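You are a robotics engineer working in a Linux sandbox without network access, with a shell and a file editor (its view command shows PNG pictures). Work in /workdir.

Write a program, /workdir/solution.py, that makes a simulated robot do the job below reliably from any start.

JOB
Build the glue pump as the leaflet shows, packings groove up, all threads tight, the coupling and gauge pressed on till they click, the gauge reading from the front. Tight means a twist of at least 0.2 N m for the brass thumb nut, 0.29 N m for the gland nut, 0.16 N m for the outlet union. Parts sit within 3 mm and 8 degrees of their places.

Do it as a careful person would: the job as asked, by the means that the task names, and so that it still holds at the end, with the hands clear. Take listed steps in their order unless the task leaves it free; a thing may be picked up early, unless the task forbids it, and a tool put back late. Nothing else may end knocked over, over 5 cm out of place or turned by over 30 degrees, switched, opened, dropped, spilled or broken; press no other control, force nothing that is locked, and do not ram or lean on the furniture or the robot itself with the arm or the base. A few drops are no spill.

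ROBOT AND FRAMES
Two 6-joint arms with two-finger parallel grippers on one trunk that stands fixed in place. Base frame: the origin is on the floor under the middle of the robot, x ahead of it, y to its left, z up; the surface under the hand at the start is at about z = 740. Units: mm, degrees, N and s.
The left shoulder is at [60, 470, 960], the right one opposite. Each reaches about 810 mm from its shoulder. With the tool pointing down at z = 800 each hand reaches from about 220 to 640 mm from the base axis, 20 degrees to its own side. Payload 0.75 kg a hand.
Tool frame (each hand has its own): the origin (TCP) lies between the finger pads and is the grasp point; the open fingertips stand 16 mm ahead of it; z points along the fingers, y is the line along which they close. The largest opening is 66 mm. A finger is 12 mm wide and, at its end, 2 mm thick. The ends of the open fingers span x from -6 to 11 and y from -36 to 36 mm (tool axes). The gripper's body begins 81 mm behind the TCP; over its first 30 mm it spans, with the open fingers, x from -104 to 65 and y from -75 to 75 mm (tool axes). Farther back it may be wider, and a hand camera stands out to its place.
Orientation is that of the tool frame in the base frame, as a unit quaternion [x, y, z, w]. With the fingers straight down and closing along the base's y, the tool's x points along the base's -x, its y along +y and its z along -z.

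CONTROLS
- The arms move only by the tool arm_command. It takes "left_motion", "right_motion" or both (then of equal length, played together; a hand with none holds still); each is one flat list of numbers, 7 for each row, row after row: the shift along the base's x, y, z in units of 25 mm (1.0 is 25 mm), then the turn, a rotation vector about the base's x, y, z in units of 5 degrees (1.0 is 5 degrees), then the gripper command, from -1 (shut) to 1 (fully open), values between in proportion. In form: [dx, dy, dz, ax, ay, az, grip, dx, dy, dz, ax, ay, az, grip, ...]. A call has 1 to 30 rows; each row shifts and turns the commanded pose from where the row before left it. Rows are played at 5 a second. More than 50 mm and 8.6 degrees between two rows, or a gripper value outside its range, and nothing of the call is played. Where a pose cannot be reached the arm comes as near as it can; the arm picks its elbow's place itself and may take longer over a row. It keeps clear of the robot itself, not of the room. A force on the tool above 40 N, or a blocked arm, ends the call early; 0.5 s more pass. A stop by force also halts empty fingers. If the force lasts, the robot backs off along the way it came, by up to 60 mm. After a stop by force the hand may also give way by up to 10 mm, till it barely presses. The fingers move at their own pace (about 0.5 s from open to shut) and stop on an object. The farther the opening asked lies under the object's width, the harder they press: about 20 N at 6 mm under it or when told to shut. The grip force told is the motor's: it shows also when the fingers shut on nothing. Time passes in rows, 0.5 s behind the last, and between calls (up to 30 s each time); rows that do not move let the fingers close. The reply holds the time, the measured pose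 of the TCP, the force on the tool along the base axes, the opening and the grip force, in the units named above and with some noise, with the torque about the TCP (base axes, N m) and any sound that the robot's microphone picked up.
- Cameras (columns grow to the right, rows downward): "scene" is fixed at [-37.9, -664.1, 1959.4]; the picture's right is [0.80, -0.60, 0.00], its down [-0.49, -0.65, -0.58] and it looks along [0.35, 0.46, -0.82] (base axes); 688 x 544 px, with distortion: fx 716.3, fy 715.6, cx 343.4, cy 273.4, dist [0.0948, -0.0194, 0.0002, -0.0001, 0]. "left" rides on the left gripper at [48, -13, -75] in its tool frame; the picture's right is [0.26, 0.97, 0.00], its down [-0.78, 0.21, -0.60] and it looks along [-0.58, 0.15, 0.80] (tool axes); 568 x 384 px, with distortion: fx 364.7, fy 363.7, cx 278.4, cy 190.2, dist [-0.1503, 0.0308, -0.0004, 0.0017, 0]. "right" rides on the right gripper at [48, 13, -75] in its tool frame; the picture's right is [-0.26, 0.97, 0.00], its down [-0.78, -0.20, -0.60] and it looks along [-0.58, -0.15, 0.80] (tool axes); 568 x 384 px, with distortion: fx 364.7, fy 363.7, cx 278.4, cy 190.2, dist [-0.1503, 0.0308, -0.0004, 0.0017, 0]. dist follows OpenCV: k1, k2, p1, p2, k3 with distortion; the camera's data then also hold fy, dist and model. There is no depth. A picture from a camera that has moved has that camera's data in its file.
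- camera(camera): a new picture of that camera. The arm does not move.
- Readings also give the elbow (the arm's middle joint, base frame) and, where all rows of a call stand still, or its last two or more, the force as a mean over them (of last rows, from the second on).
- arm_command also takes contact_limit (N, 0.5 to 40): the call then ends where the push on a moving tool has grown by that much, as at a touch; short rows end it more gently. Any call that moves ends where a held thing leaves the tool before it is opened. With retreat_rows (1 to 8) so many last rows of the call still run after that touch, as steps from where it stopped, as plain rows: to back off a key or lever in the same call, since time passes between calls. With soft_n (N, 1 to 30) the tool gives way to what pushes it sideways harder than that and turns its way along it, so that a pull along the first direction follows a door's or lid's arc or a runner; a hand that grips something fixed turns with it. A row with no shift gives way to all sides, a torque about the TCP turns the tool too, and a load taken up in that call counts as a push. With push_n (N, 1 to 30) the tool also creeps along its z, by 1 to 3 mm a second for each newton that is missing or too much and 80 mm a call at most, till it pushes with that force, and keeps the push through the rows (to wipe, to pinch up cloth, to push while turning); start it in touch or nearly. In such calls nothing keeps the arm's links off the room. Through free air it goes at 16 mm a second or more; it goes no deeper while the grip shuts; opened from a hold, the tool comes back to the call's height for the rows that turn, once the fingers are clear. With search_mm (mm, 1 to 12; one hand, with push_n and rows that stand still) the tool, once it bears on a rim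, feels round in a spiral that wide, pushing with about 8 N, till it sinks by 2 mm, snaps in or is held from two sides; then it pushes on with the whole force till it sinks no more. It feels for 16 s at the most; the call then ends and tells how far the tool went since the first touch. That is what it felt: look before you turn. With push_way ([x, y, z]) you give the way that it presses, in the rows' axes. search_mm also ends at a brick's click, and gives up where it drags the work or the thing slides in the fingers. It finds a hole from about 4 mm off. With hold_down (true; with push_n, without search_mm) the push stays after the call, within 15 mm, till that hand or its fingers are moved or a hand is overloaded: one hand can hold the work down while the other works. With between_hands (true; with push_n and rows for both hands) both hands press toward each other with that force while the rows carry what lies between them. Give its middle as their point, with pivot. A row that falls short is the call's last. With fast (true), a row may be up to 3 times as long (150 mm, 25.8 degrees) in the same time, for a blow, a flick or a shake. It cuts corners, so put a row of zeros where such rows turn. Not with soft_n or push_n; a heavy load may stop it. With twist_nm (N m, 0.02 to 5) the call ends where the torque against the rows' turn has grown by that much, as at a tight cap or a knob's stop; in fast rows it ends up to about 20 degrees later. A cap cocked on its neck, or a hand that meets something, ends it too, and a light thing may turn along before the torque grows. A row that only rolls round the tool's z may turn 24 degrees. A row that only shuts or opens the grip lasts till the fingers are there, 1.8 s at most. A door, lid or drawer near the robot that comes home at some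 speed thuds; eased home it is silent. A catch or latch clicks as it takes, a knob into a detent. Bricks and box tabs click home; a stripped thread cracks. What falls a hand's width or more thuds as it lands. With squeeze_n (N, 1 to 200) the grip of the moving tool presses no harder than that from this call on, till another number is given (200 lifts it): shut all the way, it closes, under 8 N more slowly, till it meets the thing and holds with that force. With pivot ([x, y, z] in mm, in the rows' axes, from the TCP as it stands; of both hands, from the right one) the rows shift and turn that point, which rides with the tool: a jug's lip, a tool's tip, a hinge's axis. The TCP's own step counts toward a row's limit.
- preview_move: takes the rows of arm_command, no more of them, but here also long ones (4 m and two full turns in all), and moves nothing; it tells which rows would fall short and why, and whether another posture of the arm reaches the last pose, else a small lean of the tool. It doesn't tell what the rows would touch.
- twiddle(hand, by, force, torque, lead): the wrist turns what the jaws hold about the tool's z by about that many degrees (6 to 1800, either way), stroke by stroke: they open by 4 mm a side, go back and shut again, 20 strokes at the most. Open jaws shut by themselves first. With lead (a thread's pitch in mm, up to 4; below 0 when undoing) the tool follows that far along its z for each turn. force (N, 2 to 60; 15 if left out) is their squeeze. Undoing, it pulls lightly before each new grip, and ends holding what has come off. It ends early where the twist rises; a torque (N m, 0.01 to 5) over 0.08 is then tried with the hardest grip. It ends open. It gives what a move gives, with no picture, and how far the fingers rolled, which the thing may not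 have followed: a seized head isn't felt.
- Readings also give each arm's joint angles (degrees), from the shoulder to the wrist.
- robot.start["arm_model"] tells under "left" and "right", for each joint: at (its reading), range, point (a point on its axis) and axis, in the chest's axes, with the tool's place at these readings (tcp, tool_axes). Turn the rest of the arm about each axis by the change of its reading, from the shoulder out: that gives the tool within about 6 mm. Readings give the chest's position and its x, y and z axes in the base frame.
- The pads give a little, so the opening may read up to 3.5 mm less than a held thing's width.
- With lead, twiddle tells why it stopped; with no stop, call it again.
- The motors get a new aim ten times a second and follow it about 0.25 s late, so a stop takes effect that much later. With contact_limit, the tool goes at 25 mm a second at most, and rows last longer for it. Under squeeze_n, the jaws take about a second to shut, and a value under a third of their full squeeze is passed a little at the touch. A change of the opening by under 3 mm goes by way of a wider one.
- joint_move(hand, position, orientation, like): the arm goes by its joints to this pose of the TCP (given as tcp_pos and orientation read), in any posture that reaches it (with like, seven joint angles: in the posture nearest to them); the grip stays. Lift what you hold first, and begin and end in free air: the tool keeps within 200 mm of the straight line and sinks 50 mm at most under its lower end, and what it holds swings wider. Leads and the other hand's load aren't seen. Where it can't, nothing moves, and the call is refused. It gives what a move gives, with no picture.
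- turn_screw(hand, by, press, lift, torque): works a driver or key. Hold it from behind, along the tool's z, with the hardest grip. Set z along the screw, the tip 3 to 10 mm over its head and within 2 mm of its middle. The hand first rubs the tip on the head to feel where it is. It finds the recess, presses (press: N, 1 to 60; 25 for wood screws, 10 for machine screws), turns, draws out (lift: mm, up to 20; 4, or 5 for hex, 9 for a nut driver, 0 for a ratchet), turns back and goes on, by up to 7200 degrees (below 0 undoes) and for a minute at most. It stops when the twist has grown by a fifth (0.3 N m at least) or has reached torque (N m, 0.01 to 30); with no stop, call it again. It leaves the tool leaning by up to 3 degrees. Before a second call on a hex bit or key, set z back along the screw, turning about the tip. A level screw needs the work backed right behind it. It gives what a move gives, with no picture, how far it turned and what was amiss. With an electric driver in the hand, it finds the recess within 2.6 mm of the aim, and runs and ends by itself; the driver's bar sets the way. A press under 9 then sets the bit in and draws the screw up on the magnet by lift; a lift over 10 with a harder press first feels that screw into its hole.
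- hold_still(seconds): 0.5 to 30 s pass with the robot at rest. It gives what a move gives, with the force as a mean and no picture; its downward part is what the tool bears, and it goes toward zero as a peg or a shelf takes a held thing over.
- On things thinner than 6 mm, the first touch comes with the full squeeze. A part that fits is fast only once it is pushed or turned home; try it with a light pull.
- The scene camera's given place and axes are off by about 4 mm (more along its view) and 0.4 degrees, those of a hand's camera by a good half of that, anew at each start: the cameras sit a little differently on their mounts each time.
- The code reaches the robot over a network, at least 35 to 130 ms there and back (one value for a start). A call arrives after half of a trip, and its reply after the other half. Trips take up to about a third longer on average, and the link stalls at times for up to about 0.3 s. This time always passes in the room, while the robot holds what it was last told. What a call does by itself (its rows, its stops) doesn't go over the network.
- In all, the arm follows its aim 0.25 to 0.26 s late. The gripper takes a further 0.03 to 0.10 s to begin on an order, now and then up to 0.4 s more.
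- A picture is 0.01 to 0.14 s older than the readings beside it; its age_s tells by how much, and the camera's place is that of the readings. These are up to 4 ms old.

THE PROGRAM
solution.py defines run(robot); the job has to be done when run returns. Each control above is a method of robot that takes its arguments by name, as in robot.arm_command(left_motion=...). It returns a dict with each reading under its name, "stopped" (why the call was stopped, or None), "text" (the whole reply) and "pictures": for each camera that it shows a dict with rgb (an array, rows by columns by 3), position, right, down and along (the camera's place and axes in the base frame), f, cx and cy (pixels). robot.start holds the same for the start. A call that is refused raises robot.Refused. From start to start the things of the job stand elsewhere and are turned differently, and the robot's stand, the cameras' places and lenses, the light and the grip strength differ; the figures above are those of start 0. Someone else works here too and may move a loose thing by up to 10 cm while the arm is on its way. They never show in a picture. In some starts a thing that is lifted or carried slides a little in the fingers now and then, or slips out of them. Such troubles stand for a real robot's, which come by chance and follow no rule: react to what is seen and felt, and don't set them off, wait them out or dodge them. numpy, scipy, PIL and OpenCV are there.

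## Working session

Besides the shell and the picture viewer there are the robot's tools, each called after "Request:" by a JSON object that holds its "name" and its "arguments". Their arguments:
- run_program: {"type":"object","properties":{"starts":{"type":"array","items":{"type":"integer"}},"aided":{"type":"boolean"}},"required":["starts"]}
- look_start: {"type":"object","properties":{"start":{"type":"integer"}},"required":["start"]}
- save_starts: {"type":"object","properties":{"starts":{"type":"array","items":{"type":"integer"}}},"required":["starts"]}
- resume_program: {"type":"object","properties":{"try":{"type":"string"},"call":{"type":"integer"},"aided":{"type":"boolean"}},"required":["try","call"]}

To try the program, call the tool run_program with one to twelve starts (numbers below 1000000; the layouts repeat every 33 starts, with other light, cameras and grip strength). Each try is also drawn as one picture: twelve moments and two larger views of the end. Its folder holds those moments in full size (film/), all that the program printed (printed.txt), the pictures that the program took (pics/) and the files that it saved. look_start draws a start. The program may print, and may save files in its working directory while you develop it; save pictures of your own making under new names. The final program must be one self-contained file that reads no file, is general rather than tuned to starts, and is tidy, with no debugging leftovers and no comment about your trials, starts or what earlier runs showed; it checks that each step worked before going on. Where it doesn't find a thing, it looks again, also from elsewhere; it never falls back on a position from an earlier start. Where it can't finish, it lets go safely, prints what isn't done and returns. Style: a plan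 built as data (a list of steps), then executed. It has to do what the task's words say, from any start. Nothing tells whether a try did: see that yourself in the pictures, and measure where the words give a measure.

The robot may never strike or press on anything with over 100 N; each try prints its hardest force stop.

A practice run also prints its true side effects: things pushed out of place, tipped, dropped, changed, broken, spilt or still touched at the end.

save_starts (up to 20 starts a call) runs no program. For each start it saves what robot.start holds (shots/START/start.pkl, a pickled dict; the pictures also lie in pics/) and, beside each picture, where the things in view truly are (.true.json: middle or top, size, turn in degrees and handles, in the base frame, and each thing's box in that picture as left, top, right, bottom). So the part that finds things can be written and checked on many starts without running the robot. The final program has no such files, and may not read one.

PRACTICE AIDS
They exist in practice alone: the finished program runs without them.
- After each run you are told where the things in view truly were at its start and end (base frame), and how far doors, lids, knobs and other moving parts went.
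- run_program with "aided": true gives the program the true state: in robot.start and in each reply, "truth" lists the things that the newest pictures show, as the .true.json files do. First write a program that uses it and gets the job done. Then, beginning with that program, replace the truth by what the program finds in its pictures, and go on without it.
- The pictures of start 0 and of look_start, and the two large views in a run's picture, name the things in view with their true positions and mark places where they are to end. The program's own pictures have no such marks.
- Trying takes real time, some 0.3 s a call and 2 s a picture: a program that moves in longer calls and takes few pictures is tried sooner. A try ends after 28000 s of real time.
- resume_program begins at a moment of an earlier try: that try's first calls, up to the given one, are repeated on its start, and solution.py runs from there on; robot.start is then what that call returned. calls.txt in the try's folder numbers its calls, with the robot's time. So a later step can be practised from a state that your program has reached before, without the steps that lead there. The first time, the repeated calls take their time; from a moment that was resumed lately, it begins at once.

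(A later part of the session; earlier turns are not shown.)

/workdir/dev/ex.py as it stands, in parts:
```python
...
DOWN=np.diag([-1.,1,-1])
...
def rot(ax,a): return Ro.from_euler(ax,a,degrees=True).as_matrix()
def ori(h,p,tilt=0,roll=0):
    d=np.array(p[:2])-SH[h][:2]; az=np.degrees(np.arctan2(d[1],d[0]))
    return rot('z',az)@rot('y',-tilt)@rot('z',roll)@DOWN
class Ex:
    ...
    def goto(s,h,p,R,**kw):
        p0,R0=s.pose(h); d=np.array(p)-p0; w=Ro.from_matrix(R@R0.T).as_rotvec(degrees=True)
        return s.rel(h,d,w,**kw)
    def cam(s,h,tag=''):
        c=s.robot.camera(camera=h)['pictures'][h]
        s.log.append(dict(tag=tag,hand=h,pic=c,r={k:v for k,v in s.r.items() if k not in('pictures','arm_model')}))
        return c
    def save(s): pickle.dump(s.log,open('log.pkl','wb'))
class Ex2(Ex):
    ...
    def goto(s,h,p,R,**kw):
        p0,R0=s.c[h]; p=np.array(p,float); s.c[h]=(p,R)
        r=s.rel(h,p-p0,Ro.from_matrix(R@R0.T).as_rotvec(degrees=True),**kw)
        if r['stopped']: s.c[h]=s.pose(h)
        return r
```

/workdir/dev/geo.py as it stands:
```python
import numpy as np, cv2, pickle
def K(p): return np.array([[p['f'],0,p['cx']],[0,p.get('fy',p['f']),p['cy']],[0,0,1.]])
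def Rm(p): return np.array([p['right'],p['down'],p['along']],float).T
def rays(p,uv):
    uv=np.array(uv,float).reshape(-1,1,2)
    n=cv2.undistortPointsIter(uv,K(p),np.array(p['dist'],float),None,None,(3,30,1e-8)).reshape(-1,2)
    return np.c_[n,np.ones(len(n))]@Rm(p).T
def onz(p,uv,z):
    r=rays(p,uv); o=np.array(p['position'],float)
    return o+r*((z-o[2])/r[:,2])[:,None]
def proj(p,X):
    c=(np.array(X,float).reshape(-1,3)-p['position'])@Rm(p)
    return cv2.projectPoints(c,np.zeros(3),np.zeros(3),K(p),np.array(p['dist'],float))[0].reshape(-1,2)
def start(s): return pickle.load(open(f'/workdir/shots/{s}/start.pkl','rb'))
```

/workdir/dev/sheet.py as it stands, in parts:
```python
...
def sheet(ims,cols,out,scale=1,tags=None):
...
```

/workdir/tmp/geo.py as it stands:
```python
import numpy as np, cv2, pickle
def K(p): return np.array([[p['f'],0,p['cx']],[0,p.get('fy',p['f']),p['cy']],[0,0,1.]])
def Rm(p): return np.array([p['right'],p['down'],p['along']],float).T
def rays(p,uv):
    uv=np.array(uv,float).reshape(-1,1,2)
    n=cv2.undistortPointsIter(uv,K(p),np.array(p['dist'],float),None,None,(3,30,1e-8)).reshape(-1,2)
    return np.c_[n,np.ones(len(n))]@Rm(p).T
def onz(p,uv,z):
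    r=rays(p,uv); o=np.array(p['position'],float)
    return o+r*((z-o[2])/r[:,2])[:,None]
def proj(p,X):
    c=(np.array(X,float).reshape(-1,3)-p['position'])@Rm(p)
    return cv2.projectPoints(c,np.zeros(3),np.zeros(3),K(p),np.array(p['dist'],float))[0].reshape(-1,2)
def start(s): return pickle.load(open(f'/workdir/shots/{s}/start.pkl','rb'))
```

```bash
cd /workdir; cat > solution.py <<'E'
import sys; sys.path.insert(0,'/workdir/dev')
from ex import *
def run(robot):
    e=Ex2(robot); rng=np.random.default_rng(0)
    e.goto('right',[300,-350,1000],DOWN,quiet=True)
    CP={'left':np.array([48,-13,-75.]),'right':np.array([48,13,-75.])}
    def side(h,name,c,dist,tilt,roll=0):
        R=ori(h,c,tilt,0); R=rot('z',roll)@R
        al=R@np.array([-.58,.15 if h=='left' else -.15,.8])
        P=np.array(c)-al*dist-R@CP[h]
        e.goto(h,[*P[:2],910],R,quiet=True); e.goto(h,P,R,still=3,quiet=True); e.cam(h,name); e.goto(h,[*P[:2],910],R,quiet=True)
    h='left'
    e.goto(h,[300,450,1000],rot('y',-50)@DOWN,quiet=True)
    for g in (1,.6,.3,0,-.3,-.6,-1):
        e.goto(h,*e.c[h],g=g,still=5,quiet=True); e.cam(h,'fing')
    e.goto(h,*e.c[h],g=1,still=3,quiet=True)
    for name,c,d in (('cage',(337,386,757),135),('piston',(466,368,790),165),('gasket',(502,483,744),135),('casting',(653,418,761),150),('cyl',(493,243,785),150),('seat',(567,199,748),135)):
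        side(h,name,c,d,32,roll=(-40 if name=='seat' else 0) if name!='piston' else -25)
    side(h,'out',(516,52,765),135,32,-5); side(h,'post',(411,52,845),135,32); side(h,'nipple',(342,-27,765),135,32,-20); side(h,'pocket',(433,0,760),190,15,20)
    side(h,'casting',(653,418,761),170,-10);
    for i in range(36):
        P=np.array([rng.uniform(280,520),rng.uniform(50,450),rng.uniform(900,980)])
        tgt=np.array([450,230])+rng.normal(0,60,2)-P[:2]; az=np.degrees(np.arctan2(tgt[1],tgt[0]))
        az0=np.degrees(np.arctan2(P[1]-470,P[0]-60)); roll=np.clip((az-az0+180)%360-180,-150,150)
        if np.linalg.norm(P[:2]-[60,470])>540: continue
        R=ori(h,P,rng.uniform(-20,10),roll)
        e.goto(h,e.c[h][0],ori(h,e.c[h][0],0,0),quiet=True)
        e.goto(h,P,R,still=3,quiet=True); e.cam(h,'cal')
    e.goto(h,e.c[h][0],ori(h,e.c[h][0],0,0),quiet=True)
    e.goto(h,[300,450,1000],DOWN,quiet=True)
    h='right'
    e.goto(h,[300,-450,1000],rot('y',-50)@DOWN,quiet=True)
    for g in (1,.6,.3,0,-.3,-.6,-1):
        e.goto(h,*e.c[h],g=g,still=5,quiet=True); e.cam(h,'fing')
    e.goto(h,*e.c[h],g=1,still=3,quiet=True)
    for name,p in (('nut',(343,-168,747)),('blue',(416,-179,744)),('white',(364,-339,744)),('gland',(308,-265,751)),('red',(485,-272,753)),('gauge',(570,-345,760)),('ring',(632,-246,744)),('union',(705,-255,760))):
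        side(h,name,p,135,32,-25 if name in ('nut','blue','ring') else 0)
    e.save()
E
```

```text
(no output)
```

Request:
{"name": "run_program", "arguments": {"starts": [0]}}

```text
start 0: the program ran to its end; ended at 305 s after 207 calls; force stops 0; side effects: none; picture: runs/012_start0/film.png
truly, at the start (base frame, mm): pump foot middle [428.0, 12.0, 800.0], turned 23.0 degrees; ceramic valve seat middle [567.0, 199.0, 748.0], turned 9.0 degrees; large steel ball middle [553.0, 151.0, 749.0], turned -56.0 degrees; brass ball cage middle [337.0, 386.0, 757.0], turned -148.0 degrees; pump cylinder middle [493.0, 243.0, 778.0], turned 50.0 degrees; orange gasket middle [502.0, 483.0, 744.0], turned -143.0 degrees; pump piston middle [466.0, 368.0, 790.0], turned 157.0 degrees; top casting middle [653.0, 418.0, 761.0], turned -122.0 degrees; support ring middle [632.0, -246.0, 744.0], turned 74.0 degrees; blue packing middle [416.0, -179.0, 744.0], turned 115.0 degrees; white packing middle [364.0, -339.0, 744.0], turned -74.0 degrees; blue packing middle [533.0, -244.0, 744.0], turned -68.0 degrees; small steel ball middle [429.0, 270.0, 747.0], turned 73.0 degrees; brass thumb nut middle [533.0, -144.0, 747.0], turned -81.0 degrees; brass thumb nut middle [343.0, -168.0, 747.0], turned -141.0 degrees; brass thumb nut middle [601.0, -442.0, 747.0], turned -83.0 degrees
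truly, at the end (base frame, mm): pump foot middle [428.0, 12.0, 800.0], turned 23.0 degrees; ceramic valve seat middle [567.0, 199.0, 748.0], turned 9.0 degrees; large steel ball middle [553.0, 151.0, 749.0], turned -56.0 degrees; brass ball cage middle [337.0, 386.0, 757.0], turned -148.0 degrees; pump cylinder middle [493.0, 243.0, 778.0], turned 50.0 degrees; orange gasket middle [502.0, 483.0, 744.0], turned -143.0 degrees; pump piston middle [466.0, 368.0, 790.0], turned 157.0 degrees; top casting middle [653.0, 418.0, 761.0], turned -122.0 degrees; support ring middle [632.0, -246.0, 744.0], turned 74.0 degrees; blue packing middle [416.0, -179.0, 744.0], turned 115.0 degrees; white packing middle [364.0, -339.0, 744.0], turned -74.0 degrees; blue packing middle [533.0, -244.0, 744.0], turned -68.0 degrees; small steel ball middle [429.0, 270.0, 747.0], turned 73.0 degrees; brass thumb nut middle [533.0, -144.0, 747.0], turned -81.0 degrees; brass thumb nut middle [342.0, -169.0, 747.0], turned -141.0 degrees; brass thumb nut middle [601.0, -442.0, 747.0], turned -83.0 degrees
```

```bash
cd /workdir; python3 - <<'E'
import sys,pickle; sys.path.insert(0,'dev')
from geo import *; from sheet import sheet
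log=pickle.load(open('runs/012_start0/log.pkl','rb'))
ims=[];tags=[]
for i,l in enumerate(log):
    if l['tag'] in('fing','cal'): continue
    im=l['pic']['rgb'][::-1,::-1,::-1]
    ims.append(im[:,110:470]);tags.append(f"{i} {l['tag']}")
sheet(ims,7,'tmp/a.jpg',0.8,tags); print(len(log))
E
```

```text
65
```

View /workdir/tmp/a.jpg

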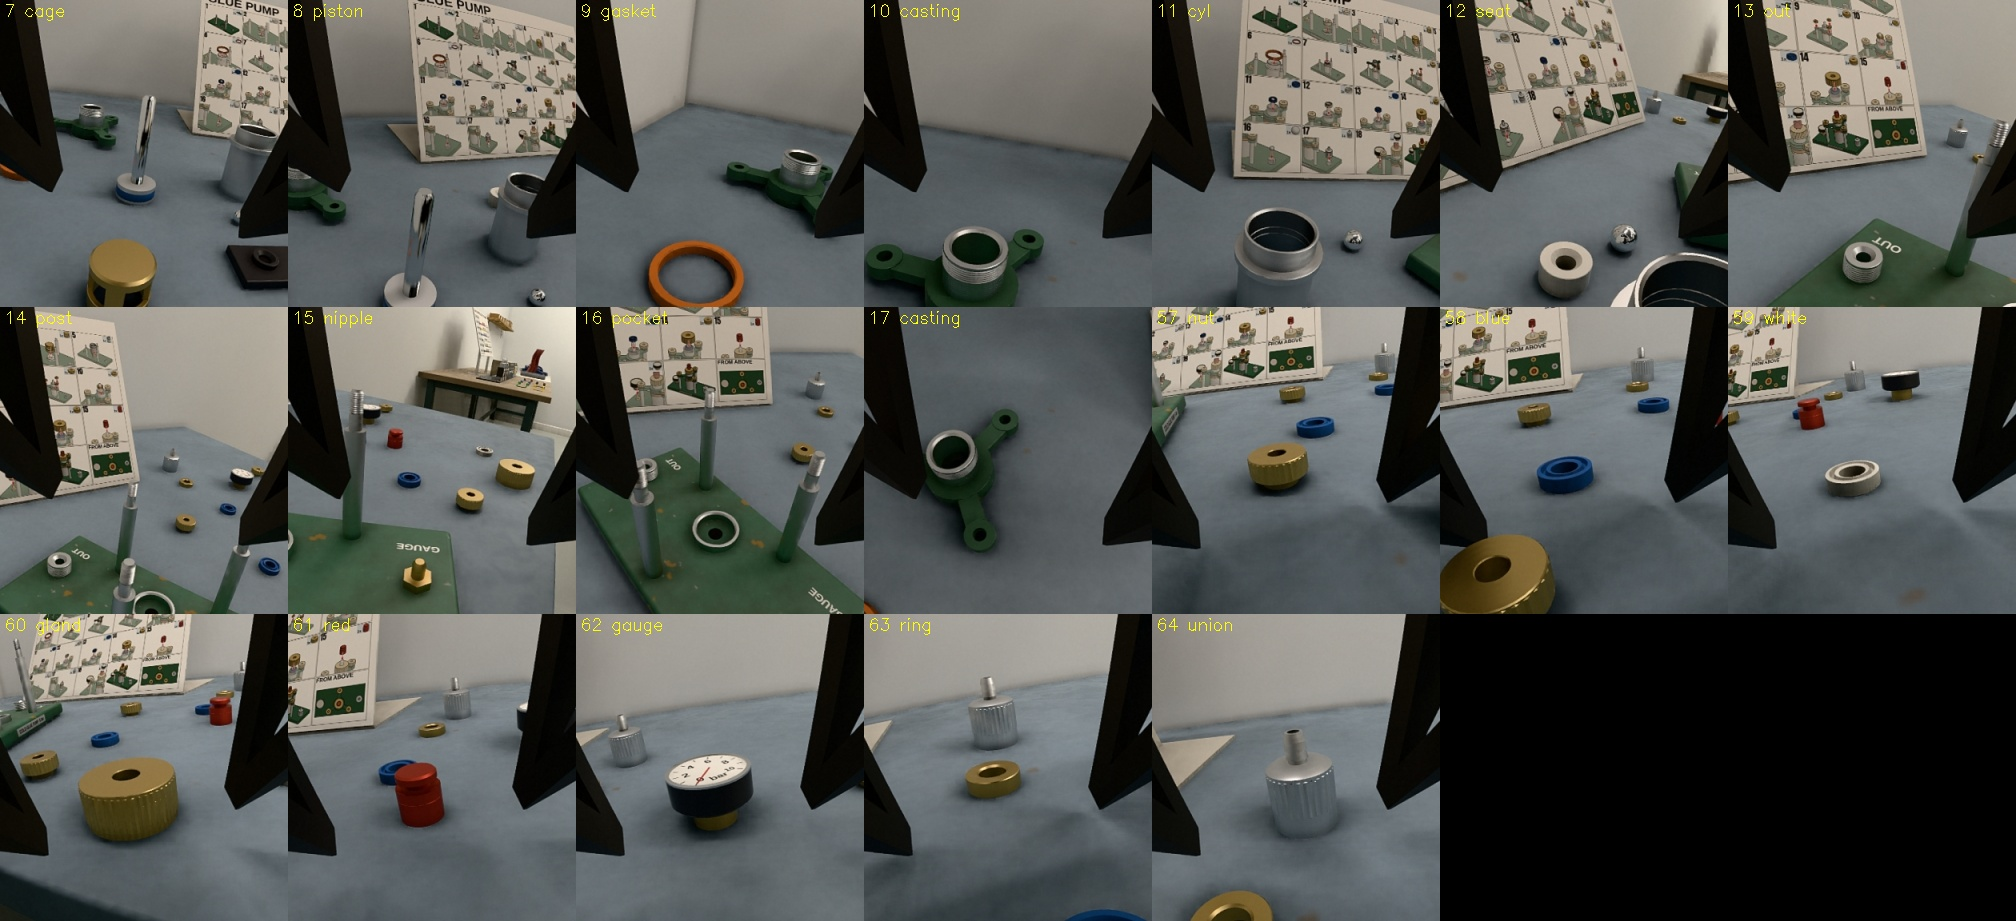

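```bash
cd /workdir; python3 - <<'E'
import sys,pickle; sys.path.insert(0,'dev')
from geo import *
log=pickle.load(open('runs/012_start0/log.pkl','rb'))
for i in (0,6,7,9,12,17,18,30,49,50,57,60):
    l=log[i];h=l['hand']; print(i,l['tag'],l['r'][h+'_tcp_pos'],l['r'][h+'_orientation'],l['r'][h+'_opening'],l['r']['text'].split('chest axes')[1][60:])
for i,c in ((7,(337,386,757)),(9,(502,483,744)),(57,(343,-168,747)),(60,(308,-265,751))): print(np.array([567,383])-proj(log[i]['pic'],c))
E
head -12 runs/012_start0/calls.txt
```

```text
0 fing [301.8, 450.4, 1005.7] [0.001, 0.909, -0.002, 0.416] 66.0 
6 fing [300.5, 450.8, 1005.8] [0.004, 0.908, 0.0, 0.419] 0.0 
7 cage [295.3, 391.7, 848.8] [0.142, 0.95, -0.046, 0.275] 66.0 
9 gasket [458.3, 474.0, 835.9] [-0.011, 0.961, -0.001, 0.276] 66.0 
12 seat [543.9, 237.5, 837.5] [0.538, 0.796, -0.161, 0.225] 66.0 
17 casting [582.2, 369.6, 880.8] [0.065, 0.994, -0.001, -0.087] 66.0 
18 cal [407.7, 122.6, 965.1] [-0.476, 0.878, -0.033, 0.042] 66.0 
30 cal [361.9, 314.7, 1008.3] [0.564, 0.823, -0.036, -0.062] 66.0 
49 cal [350.3, 343.9, 988.0] [0.735, 0.676, -0.047, 0.002] 66.0 
50 fing [299.3, -449.8, 1004.6] [0.0, 0.908, -0.001, 0.418] 66.0 
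57 nut [299.3, -176.6, 763.9] [-0.185, 0.944, 0.054, 0.269] 65.8 
60 gland [268.4, -288.5, 776.3] [-0.327, 0.904, 0.098, 0.258] 65.8 
[[264.90502527 353.02849438]]
[[264.86112514 347.85862647]]
[[291.35554514 200.80802978]]
[[289.57242996 218.36629878]]
1 2.2 s arm_command
2 4.5 s arm_command
3 6.3 s arm_command
4 6.3 s camera
5 8.3 s arm_command
6 8.4 s camera
7 10.3 s arm_command
8 10.4 s camera
9 12.4 s arm_command
10 12.4 s camera
11 14.4 s arm_command
12 14.5 s camera
```

```bash
cd /workdir; cat > dev/v0.py <<'E'
import numpy as np, cv2, pickle
from scipy.spatial.transform import Rotation as Ro
np.set_printoptions(suppress=True,precision=2,linewidth=170)
class View:
    def __init__(s,pic):
        s.rgb=pic['rgb']; s.f=np.array([pic['f'],pic.get('fy',pic['f'])]); s.c=np.array([pic['cx'],pic['cy']]); s.k=np.array(pic['dist'],float)
        u,_,v=np.linalg.svd(np.array([pic['right'],pic['down'],pic['along']],float).T); s.R=u@v; s.o=np.array(pic['position'],float)
        s.img=cv2.GaussianBlur(s.rgb.astype(np.float32),(0,0),0.6)
    def px(s,C):
        x,y=C[...,0]/C[...,2],C[...,1]/C[...,2]; r=x*x+y*y; k=s.k; g=1+r*(k[0]+r*(k[1]+r*k[4]))
        return np.stack([x*g+2*k[2]*x*y+k[3]*(r+2*x*x),y*g+k[2]*(r+2*y*y)+2*k[3]*x*y],-1)*s.f+s.c
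    def project(s,X): return s.px((np.asarray(X,float)-s.o)@s.R)
    def rays(s,uv):
        uv=np.asarray(uv,float); n=(uv-s.c)/s.f
        for i in range(12): n=n+(uv-s.px(np.concatenate([n,np.ones_like(n[...,:1])],-1)))/s.f
        d=np.concatenate([n,np.ones_like(n[...,:1])],-1)@s.R.T
        return d/np.linalg.norm(d,axis=-1,keepdims=True)
def sample(img,uv):
    m=uv.reshape(-1,uv.shape[-2],2).astype(np.float32) if uv.ndim>2 else uv[None].astype(np.float32)
    return cv2.remap(img,m,None,cv2.INTER_LINEAR,borderMode=cv2.BORDER_REPLICATE).reshape(uv.shape[:-1]+img.shape[2:])
E
cat > tmp/warp.py <<'E'
import sys; sys.path.insert(0,'dev')
from v0 import *; from sheet import sheet
A=pickle.load(open('runs/012_start0/log.pkl','rb')); B=pickle.load(open('runs/005_start0/log.pkl','rb'))
def crop(l,c,w,sc):
    im=np.ascontiguousarray(l['pic']['rgb'][::-1,::-1,::-1]); im=(255*(im/255.)**0.75).astype(np.uint8)
    M=np.array([[sc,0,(w-c[0])*sc],[0,sc,(w-c[1])*sc]],float)
    return cv2.warpAffine(im,M,(int(2*w*sc),int(2*w*sc)),flags=cv2.INTER_CUBIC)
L=[(A[57],(267,200),45),(A[58],(267,208),45),(A[60],(270,228),75),(A[61],(275,225),50),(A[62],(293,222),65),(A[63],(272,205),45),(A[64],(297,210),75),(A[12],(267,335),45),(A[13],(278,328),35),(A[15],(272,335),35),(A[11],(268,320),65),(A[10],(250,325),65),(A[14],(268,345),38),(A[16],(250,277),40),(B[16],(290,110),45)]
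sheet([crop(l,c,w,190/w) for l,c,w in L],5,'tmp/a.jpg',1)
E
python3 tmp/warp.py
```

```text
(no output)
```

View /workdir/tmp/a.jpg

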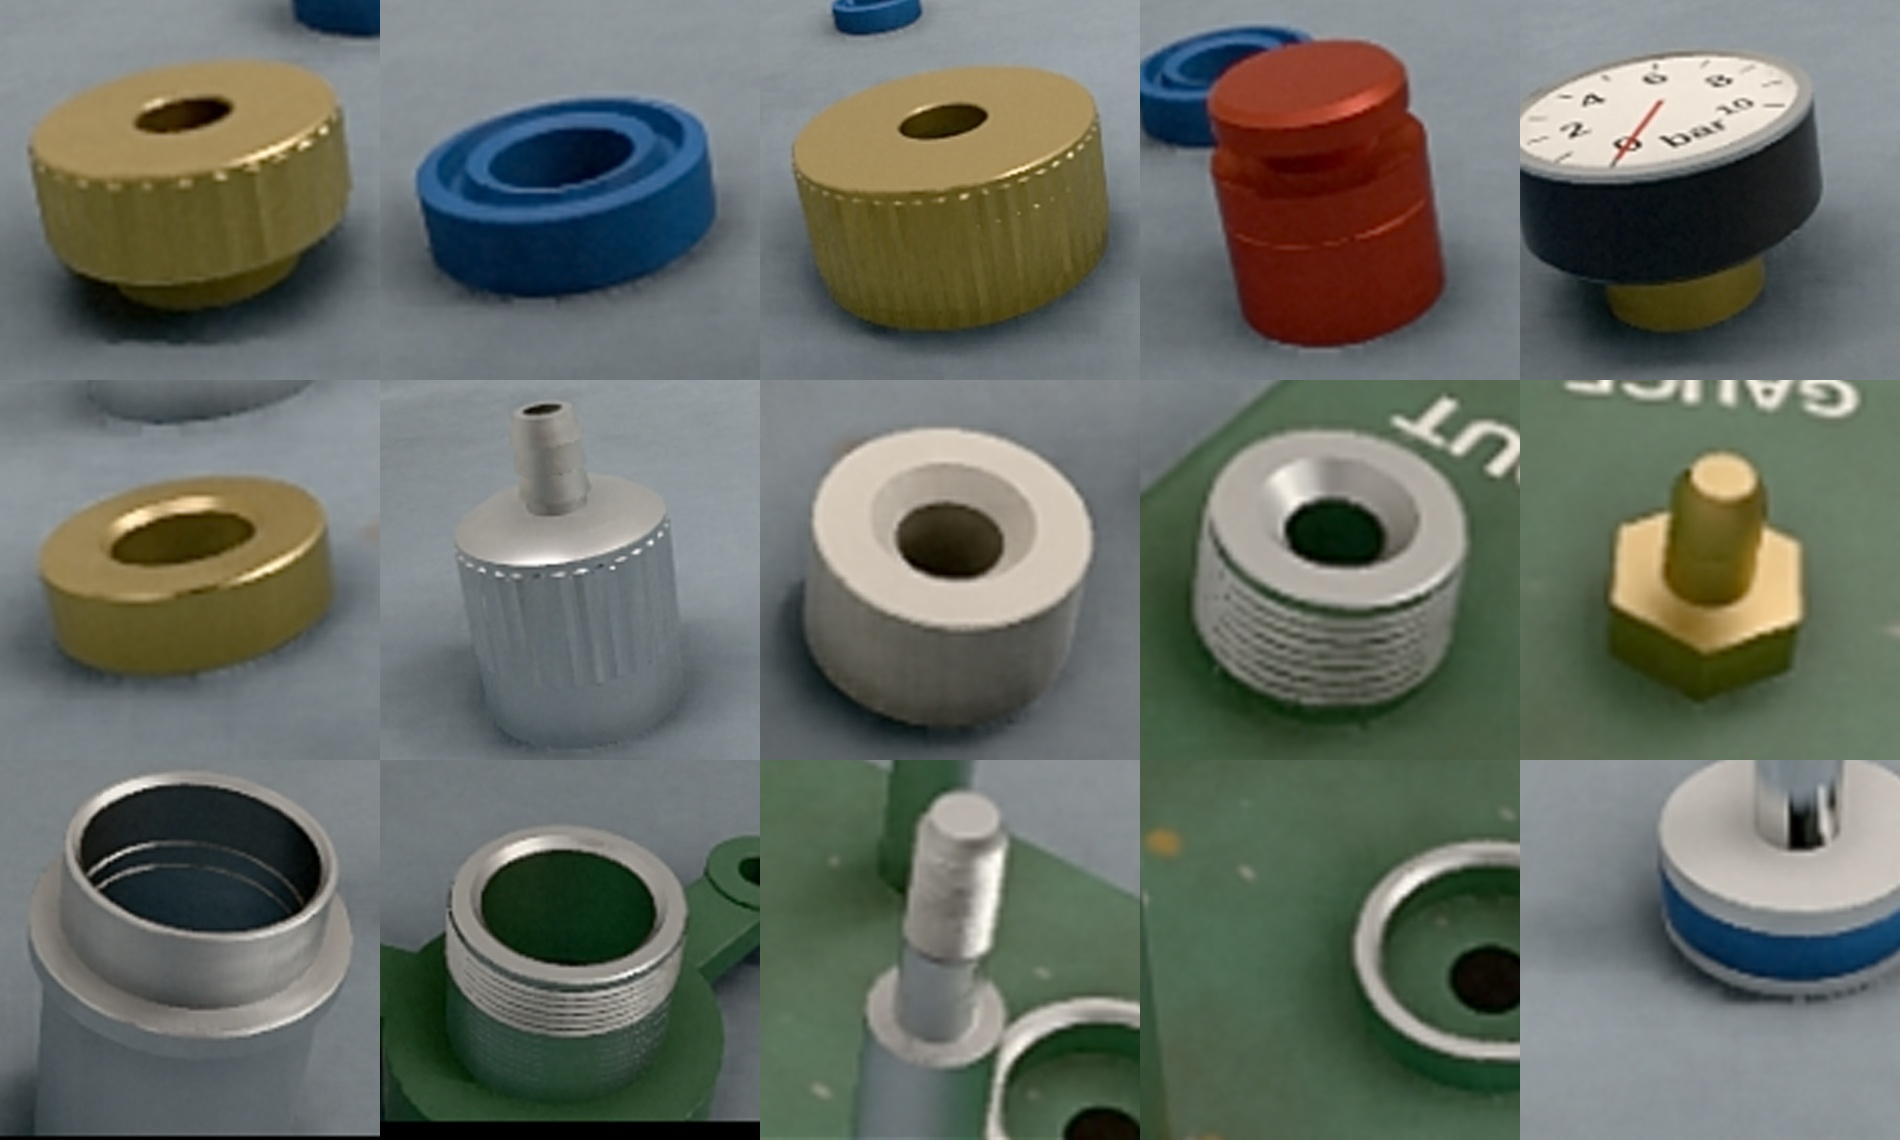

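```bash
cd /workdir; cat > dev/v1.py <<'E'
from v0 import *
class Shape:
    """segs: cx,cy,r0,z0,r1,z1 ; rings: cx,cy,r,z,nr,nz ; walls: cx,cy,r,z0,z1 ; lines: p,q ; balls: c,r"""
    def __init__(s):
        s.segs=np.zeros((0,6)); s.rings=np.zeros((0,6)); s.walls=np.zeros((0,5)); s.lines=np.zeros((0,6)); s.balls=np.zeros((0,4))
    def lathe(s,prof,at=(0,0,0),skip=()):
        p=np.array(prof,float)+[0,at[2]]; c=np.tile(at[:2],(len(p),1))
        d=np.diff(p,axis=0); n=np.c_[-d[:,1],d[:,0]]/np.linalg.norm(d,axis=1)[:,None]
        m=np.vstack([n[:1],n[:-1]+n[1:],n[-1:]]); m/=np.linalg.norm(m,axis=1)[:,None]
        s.segs=np.vstack([s.segs,np.c_[c[1:],p[:-1],p[1:]]])
        keep=[i for i in range(len(p)) if p[i,0]>0 and i not in skip and i-len(p) not in skip]
        s.rings=np.vstack([s.rings,np.c_[c,p,m][keep]])
        w=(d[:,1]<-2.5)&(np.abs(d[:,0])<0.01)
        s.walls=np.vstack([s.walls,np.c_[c[1:],p[1:,0],p[1:,1],p[:-1,1]][w]])
        return s
    def ball(s,r,at=(0,0,0)):
        a=np.linspace(0,np.pi,9); s.lathe(np.c_[r*np.sin(a),r+r*np.cos(a)]*[.98,1],at,range(9))
        s.balls=np.vstack([s.balls,[at[0],at[1],at[2]+r,r]]); return s
    def poly(s,pts):
        p=np.array(pts,float); s.lines=np.vstack([s.lines,np.c_[p[:-1],p[1:]]]); return s
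    def cast(s,P,D):
        g=s.segs; x=P[:,:1]-g[:,0]; y=P[:,1:2]-g[:,1]; z=P[:,2:]; dx,dy,dz=D[:,:1],D[:,1:2],D[:,2:]
        h=g[:,5]-g[:,3]; flat=np.abs(h)<1e-6; k=(g[:,4]-g[:,2])/np.where(flat,1,h)
        a=g[:,2]+k*(z-g[:,3]); b=k*dz
        A=dx*dx+dy*dy-b*b; B=x*dx+y*dy-a*b; C=x*x+y*y-a*a; disc=B*B-A*C
        root=np.sqrt(np.maximum(disc,0)); A=np.where(np.abs(A)<1e-9,1e-9,A)
        best=np.full(x.shape,np.inf)
        for t in ((-B-root)/A,(-B+root)/A):
            zz=z+t*dz; ok=(disc>0)&~flat&(t>0)&((zz-g[:,3])*(zz-g[:,5])<=0)
            best=np.minimum(best,np.where(ok,t,np.inf))
        t=(g[:,3]-z)/np.where(np.abs(dz)<1e-9,1e-9,dz); r=np.hypot(x+t*dx,y+t*dy)
        best=np.minimum(best,np.where(flat&(t>0)&((r-g[:,2])*(r-g[:,4])<=0),t,np.inf))
        return best.min(1),best.argmin(1)
    def outline(s,eye,step):
        P=[];T=[];N=[];I=[]
        for i,(cx,cy,r,z,nr,nz) in enumerate(s.rings):
            n=max(8,int(2*np.pi*r/step)); a=(np.arange(n)+.5)*2*np.pi/n; c,sn,o=np.cos(a),np.sin(a),np.ones(n)
            P.append(np.c_[cx+r*c,cy+r*sn,z*o]);T.append(np.c_[-sn,c,0*o]);N.append(np.c_[nr*c,nr*sn,nz*o]);I.append(o*i)
        L=[(l[:3],l[3:],np.array([0,0,1.]),1000+i) for i,l in enumerate(s.lines)]
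        for i,(cx,cy,r,z0,z1) in enumerate(s.walls):
            d=np.hypot(eye[0]-cx,eye[1]-cy)
            if d<r*1.3: continue
            for sg in (-1,1):
                a=np.arctan2(eye[1]-cy,eye[0]-cx)+sg*np.arccos(r/d); n=np.array([np.cos(a),np.sin(a),0])
                L.append((np.array([cx,cy,z0])+r*n,np.array([cx,cy,z1])+r*n,n,2000+i))
        for p,q,nn,i in L:
            l=np.linalg.norm(q-p); n=max(1,int(l/step/1.5)); t=(np.arange(n)+.5)[:,None]/n
            P.append(p+t*(q-p));T.append(np.tile((q-p)/l,(n,1)));N.append(np.tile(nn,(n,1)));I.append(np.full(n,i))
        for i,b in enumerate(s.balls):
            w=eye-b[:3]; d=np.linalg.norm(w); w/=d; u=np.cross(w,[.6,.8,0]); u/=np.linalg.norm(u); v=np.cross(w,u); r=b[3]
            n=max(12,int(2*np.pi*r/step)); a=np.arange(n)[:,None]*2*np.pi/n; e=np.cos(a)*u+np.sin(a)*v; nn=e*np.sqrt(1-r*r/d/d)+w*r/d
            P.append(b[:3]+r*nn);T.append(np.cross(w,e));N.append(nn);I.append(np.full(n,3000+i))
        P,T,N,I=map(np.concatenate,(P,T,N,I))
        D=eye-P; D/=np.linalg.norm(D,axis=1)[:,None]
        ok=np.isinf(s.cast(P+0.12*N,D)[0])
        return P[ok],T[ok],I[ok].astype(int),N[ok]
def field(v,blur):
    key=('f',blur)
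    if key not in v.__dict__:
        gx=cv2.Sobel(v.img,-1,1,0,scale=1/8); gy=cv2.Sobel(v.img,-1,0,1,scale=1/8)
        xx,yy,xy=(gx*gx).sum(2),(gy*gy).sum(2),(gx*gy).sum(2); t=xx+yy+60
        F=np.dstack([(xx-yy)/t,2*xy/t])
        v.__dict__[key]=cv2.GaussianBlur(F,(0,0),blur) if blur else F
    return v.__dict__[key]
def image_edges(v,P,T):
    C=(P-v.o)@v.R; uv=v.px(C); t=v.px(C+0.1*T@v.R)-uv; t/=np.linalg.norm(t,axis=1)[:,None]+1e-9
    H,W=v.rgb.shape[:2]
    ok=(C[:,2]>20)&(np.abs(C[:,0])<1.1*C[:,2])&(np.abs(C[:,1])<.8*C[:,2])&(uv[:,0]>3)&(uv[:,0]<W-4)&(uv[:,1]>3)&(uv[:,1]<H-4)
    return C,uv,np.c_[-t[:,1],t[:,0]],ok
def match(v,uv,n,w):
    o=np.arange(-w-1.5,w+1.51,.5); t=np.c_[n[:,1],-n[:,0]]
    pts=uv[:,None]+o[None,:,None]*n[:,None]
    pr=sum(sample(v.img,pts+k*t[:,None]) for k in(-1,0,1))/3
    g=np.linalg.norm(pr[:,2:]-pr[:,:-2],axis=2); o=o[1:-1]
    a,b,c=g[:,:-2],g[:,1:-1],g[:,2:]; o=o[1:-1]
    sc=np.where((b>=a)&(b>c),np.sqrt(b)*np.exp(-.5*(o/(.7*w))**2),0); j=sc.argmax(1); i=np.arange(len(j))
    a,b,c=a[i,j],b[i,j],c[i,j]
    return o[j]+.25*(a-c)/np.minimum(a-2*b+c,-1e-6)*(sc[i,j]>0),np.where(sc[i,j]>0,b*b/(b*b+100),0)
def dpx(v,C,uv,n):
    return np.stack([((v.px(C+d*.01)-uv)*n).sum(1)*100 for d in np.eye(3)],1)@v.R.T
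E
cat > dev/m0.py <<'E'
from v1 import *
PROF={
'nut':[(4.3,0),(4.3,15),(12.7,15),(13.5,14.2),(13.5,5.5),(8.5,5),(8.5,0)],
'packing':[(6.4,0),(6.4,8),(8.6,8),(8.7,5),(10.9,5),(11,8),(13,8),(13,0)],
'gland':[(6.6,16),(6.6,22),(22.2,22),(23,21.2),(23,0)],
'coupling':[(0,25),(9.3,25),(10.2,24.2),(10.2,21),(8.3,20.9),(8.3,17.5),(10,17.4),(11,16.5),(11,0)],
'gauge':[(0,31),(19,31),(21,30.5),(21,14),(11,13.9),(11,0)],
'ring':[(6.4,0),(6.4,7),(7.6,8),(12.4,8),(13,7.4),(13,0)],
'union':[(2.4,30),(2.4,46),(3.7,46),(4,44),(4,32),(14,29),(14,0)],
'seat':[(5.7,0),(5.7,13),(8.75,16),(15,16),(15,0)],
'cage':[(0,34),(17,34),(18.5,32.5),(18.5,0)],
'cylinder':[(20,0),(20,74.5),(21.5,76),(22.7,76),(22.7,63),(27,63),(27,59),(24,58.9),(24,0)],
'gasket':[(22.7,0),(22.7,8),(27.5,8),(27.5,0)],
'piston':[(0,101),(4,101),(6,98),(6,15),(18.5,15),(19,14),(19,11),(19,3),(19,0)],
}
def casting():
    s=Shape().lathe([(13.5,14),(13.5,41),(15.5,43),(17.5,43),(18,42),(18,19),(29,19),(29,0)])
    for a in np.radians([90,210,330]): s.lathe([(4.8,6),(4.8,17),(11,17),(11,6)],(56*np.cos(a),56*np.sin(a),0))
    return s
def foot():
    s=Shape().lathe([(0,18),(5,18),(15.5,18),(15.5,22.5),(17,24),(19,24),(19,18)],(0,-12,0))
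    for a in np.radians([90,210,330]): s.lathe([(0,121),(2.8,121),(4,119.5),(4,97),(7,97),(7,18)],(56*np.cos(a),56*np.sin(a)-12,0))
    s.lathe([(4.3,18),(4.3,29),(6.5,31),(10.5,31),(11,30.5),(11,18)],(96,-2,0))
    s.lathe([(0,38),(3,38),(4.5,36),(4.5,24)],(-93,-2,0))
    return s.poly([(-122,-61,18),(122,-61,18),(122,61,18),(-122,61,18),(-122,-61,18)])
def make():
    M={k:Shape().lathe(p) for k,p in PROF.items()}
    M['bigball']=Shape().ball(9.5); M['ball']=Shape().ball(7); M['casting']=casting(); M['foot']=foot()
    return M
START0=[('foot',428,12,23),('seat',567,199,0),('bigball',553,151,0),('cage',337,386,0),('cylinder',493,243,0),('gasket',502,483,0),('piston',466,368,0),('casting',653,418,-122),('ring',632,-246,0),('packing',416,-179,0),('packing',364,-339,0),('packing',533,-244,0),('ball',429,270,0),('nut',533,-144,0),('nut',343,-168,0),('nut',601,-442,0),('gland',308,-265,0),('coupling',485,-272,0)]
def Rz(a): return Ro.from_euler('z',a,degrees=True).as_matrix()
def fingermask(v):
    d=(cv2.GaussianBlur(v.rgb,(0,0),1.5).max(2)<48).astype(np.uint8)
    d=cv2.morphologyEx(d,cv2.MORPH_OPEN,np.ones((7,7),np.uint8))
    n,lab=cv2.connectedComponents(d); keep=np.unique(np.r_[lab[-1],lab[150:,0],lab[150:,-1]]); keep=keep[keep>0]
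    return cv2.dilate(np.isin(lab,keep).astype(np.uint8),np.ones((11,11),np.uint8))
def gather(v,M,objs,stepk=3):
    out=[]
    for j,(name,x,y,yaw) in enumerate(objs):
        R=Rz(yaw); p=np.array([x,y,740.]); c=(p-v.o)@v.R
        if name!='foot' and (c[2]<30 or abs(c[0])>c[2]+40 or abs(c[1])>.65*c[2]+60): continue
        P,T,I,N=M[name].outline((v.o-p)@R,stepk*np.linalg.norm(c)/365)
        P=P@R.T+p; T=T@R.T; C,uv,n,ok=image_edges(v,P,T)
        if not hasattr(v,'mask'): v.mask=fingermask(v)
        ok[ok]=v.mask[uv[ok,1].astype(int),uv[ok,0].astype(int)]==0
        if ok.sum()>5: out.append(dict(j=j,P=P[ok],T=T[ok],I=I[ok],C=C[ok],uv=uv[ok],n=n[ok],N=(N@R.T)[ok]))
    return out
def cat(G,k): return np.concatenate([g[k] for g in G])
def draw(v,uv,sc=2,flip=True):
    im=cv2.resize(np.ascontiguousarray(v.rgb[:,:,::-1]),None,fx=sc,fy=sc,interpolation=cv2.INTER_CUBIC)
    for p in uv: cv2.circle(im,tuple(((p+.5)*sc*16-8).astype(int).tolist()),10,(255,0,255),-1,cv2.LINE_AA,4)
    return im[::-1,::-1] if flip else im
E
cat > tmp/cal1.py <<'E'
import sys; sys.path.insert(0,'dev')
from m0 import *; from sheet import sheet
M=make()
log=pickle.load(open('runs/012_start0/log.pkl','rb'))+pickle.load(open('runs/005_start0/log.pkl','rb'))
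log=[l for l in log if l['tag'] not in('fing','leaf')]
V=[];ims=[]
for l in log:
    v=View(l['pic']); v.R0=v.R.copy(); v.o0=v.o.copy(); v.l=l
    G=gather(v,M,START0)
    if not G: continue
    # coarse: rotation about the wrist centre
    h=l['hand']; Rt=Ro.from_quat(l['r'][h+'_orientation']).as_matrix(); wc=np.array(l['r'][h+'_tcp_pos'])-200*Rt[:,2]
    P,T=cat(G,'P')[::2],cat(G,'T')[::2]; n=cat(G,'n')[::2]; F=field(v,2.5); cs=np.c_[n[:,0]**2-n[:,1]**2,2*n[:,0]*n[:,1]]
    best=(-1e9,)
    for a in np.arange(-6,6.1,.5):
      for b in np.arange(-6,6.1,.5):
        for c in (-3,-1.5,0,1.5,3):
          Q=Ro.from_rotvec(Rt@[a,b,c],degrees=True).as_matrix()
          uv=v.px((P-(wc+Q@(v.o0-wc)))@(Q@v.R0)); sc=(sample(F,uv)*cs).sum()
          if sc>best[0]: best=(sc,Q,(a,b,c))
    v.R=best[1]@v.R0; v.o=wc+best[1]@(v.o0-wc)
    for w in (8,8,6,6,4,4,3,2,2,1.5):
        G=gather(v,M,START0)
        if not G: break
        P,C,uv,n=[cat(G,k) for k in('P','C','uv','n')]
        d,wt=match(v,uv,n,w); J=dpx(v,C,uv,n); J=np.c_[-J,-np.cross(P-v.o,J)]
        wt=wt/(1+(d/(w/3))**2)
        x=np.linalg.solve((J*wt[:,None]).T@J+np.diag([.1]*3+[3000]*3),J.T@(wt*d))
        v.o=v.o+x[:3]; v.R=Ro.from_rotvec(x[3:]).as_matrix()@v.R
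    if not G: continue
    q=(wt*(np.abs(d)<1)).mean()
    print(len(V),h,l['tag'],len(G),len(d),round(q,2),best[2],Ro.from_matrix(v.R@v.R0.T).as_rotvec(degrees=True)@Rt,v.o-v.o0)
    V.append(v); ims.append(draw(v,uv,2))
pickle.dump(V,open('tmp/V.pkl','wb'))
sheet([ims[i] for i in (9,12,14,17)],2,'tmp/a.jpg',.9)
E
time python3 tmp/cal1.py | awk 'NR%2==0'
```

```text
1 left piston 6 624 0.3 (np.float64(0.0), np.float64(0.5), 0) [-0.25  0.75  0.37] [-1.96 -0.7  -0.92]
3 left casting 1 512 0.31 (np.float64(2.0), np.float64(-1.5), 1.5) [ 2.71 -0.49  1.42] [ 8.42 -1.08  0.53]
5 left seat 6 447 0.43 (np.float64(0.5), np.float64(0.5), 0) [0.14 1.08 0.24] [-1.18  0.19  1.43]
7 left post 10 958 0.43 (np.float64(0.0), np.float64(0.0), 0) [-0.44 -0.07  0.16] [-2.04 -1.52  0.52]
9 left pocket 6 1005 0.25 (np.float64(0.0), np.float64(0.0), 0) [ 0.01 -0.68 -0.25] [-0.86  0.75 -1.13]
11 left cal 8 922 0.39 (np.float64(0.0), np.float64(-0.5), 0) [ 1.02 -1.03 -0.5 ] [-4.94 -2.38 -0.19]
13 left cal 8 559 0.52 (np.float64(0.5), np.float64(-0.5), -1.5) [ 1.2  -0.59 -0.8 ] [-3.84 -1.51  1.37]
15 left cal 12 1227 0.41 (np.float64(-1.0), np.float64(1.0), 0) [-0.88  1.2  -0.74] [-0.84 -0.14 -0.63]
17 left cal 10 939 0.48 (np.float64(-1.5), np.float64(0.0), 0) [-1.58 -0.26 -0.85] [-2.84 -0.53 -1.47]
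19 left cal 8 848 0.42 (np.float64(0.5), np.float64(-1.0), -1.5) [ 0.32 -1.5  -0.74] [-5.03 -0.17 -1.11]
21 left cal 8 955 0.41 (np.float64(-0.5), np.float64(0.0), -1.5) [-1.19 -0.25 -1.2 ] [-1.53 -2.09 -0.29]
23 left cal 15 1182 0.42 (np.float64(-1.0), np.float64(1.0), 0) [-1.2   0.97 -0.79] [-1.04 -0.46 -0.19]
25 left cal 13 923 0.42 (np.float64(-0.5), np.float64(1.0), -1.5) [-0.73  1.45 -1.01] [ 1.14 -0.25  0.39]
27 left cal 8 664 0.4 (np.float64(-2.0), np.float64(0.5), 0) [-2.03 -0.18 -1.11] [-4.01 -1.57 -3.18]
29 left cal 8 892 0.36 (np.float64(-1.0), np.float64(-0.5), 0) [-0.71 -1.59 -1.01] [-6.06 -0.43 -2.56]
31 left cal 15 1587 0.38 (np.float64(-0.5), np.float64(1.0), 0) [-0.78  1.41 -0.5 ] [-1.42 -0.18  1.76]
33 left cal 13 1071 0.38 (np.float64(-0.5), np.float64(0.5), -1.5) [-1.02  0.75 -1.08] [ 0.98  0.52 -1.67]
35 left cal 15 1385 0.37 (np.float64(-1.0), np.float64(1.0), 0) [-1.28  0.94 -0.59] [-2.41 -0.26  0.42]
37 left cal 8 619 0.45 (np.float64(0.5), np.float64(1.0), -1.5) [ 0.37  1.62 -1.05] [-2.1  -0.93  1.55]
39 left cal 13 1158 0.47 (np.float64(-1.0), np.float64(1.0), 0) [-1.22  0.97 -0.77] [-1.14 -0.97  0.62]
41 left cal 5 416 0.5 (np.float64(0.5), np.float64(0.0), -1.5) [ 1.43 -0.29 -1.41] [-5.64 -3.49  4.01]
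43 right nut 7 809 0.31 (np.float64(2.0), np.float64(0.5), 0) [0.65 0.61 0.37] [ 0.11 -6.71  0.81]
45 right white 5 602 0.46 (np.float64(1.5), np.float64(-0.5), 0) [ 0.96 -0.18  0.67] [ 0.24 -4.53  1.96]
47 right red 4 548 0.38 (np.float64(1.5), np.float64(-0.5), 0) [ 0.3  -0.31  0.64] [ 0.16 -5.38  1.41]
49 right ring 2 284 0.5 (np.float64(1.0), np.float64(0.0), 1.5) [0.26 0.27 0.74] [-0.92 -2.83  1.  ]
51 right nut 6 680 0.33 (np.float64(0.5), np.float64(0.5), 0) [-0.07  0.61  0.36] [ 0.99 -2.01  2.52]
53 right white 6 724 0.46 (np.float64(0.5), np.float64(0.0), 0) [-0.1  -0.36  0.58] [-0.72 -1.93  0.46]
55 right red 3 628 0.4 (np.float64(0.5), np.float64(0.0), 0) [-2.19 -0.2   0.19] [ 1.05 -6.28  2.88]
57 right ring 1 226 0.04 (np.float64(-3.5), np.float64(3.5), -3) [-3.61  3.01 -2.93] [-9.09  1.26 -4.92]
59 left cage 5 618 0.49 (np.float64(0.0), np.float64(0.0), 0) [-0.59  0.16  0.12] [-0.73 -0.36 -0.19]
61 left piston 4 892 0.33 (np.float64(-0.5), np.float64(0.0), 0) [-1.23  0.2   0.  ] [-0.95 -0.83  0.75]
63 left gasket 2 567 0.18 (np.float64(0.5), np.float64(-1.0), 1.5) [-1.33 -2.42  0.87] [-3.06 -3.78 -1.49]
65 left cyl_hi 5 635 0.25 (np.float64(-1.0), np.float64(0.0), 3) [-0.91  0.45  2.98] [4.24 3.61 1.  ]
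67 left seat_hi 1 19 0.37 (np.float64(-0.5), np.float64(-1.5), 0) [-1.13 -0.87  0.84] [  9.48   2.85 -11.44]
69 left foot_hi 6 673 0.35 (np.float64(-0.5), np.float64(0.0), -1.5) [-0.93 -0.52 -1.05] [-3.99  0.33 -1.57]
71 left rest_hi 8 816 0.43 (np.float64(-1.0), np.float64(0.0), 0) [-1.55 -0.48 -0.33] [-2.87 -1.44 -2.47]
real	0m30.234s
user	0m25.593s
sys	0m1.730s
```

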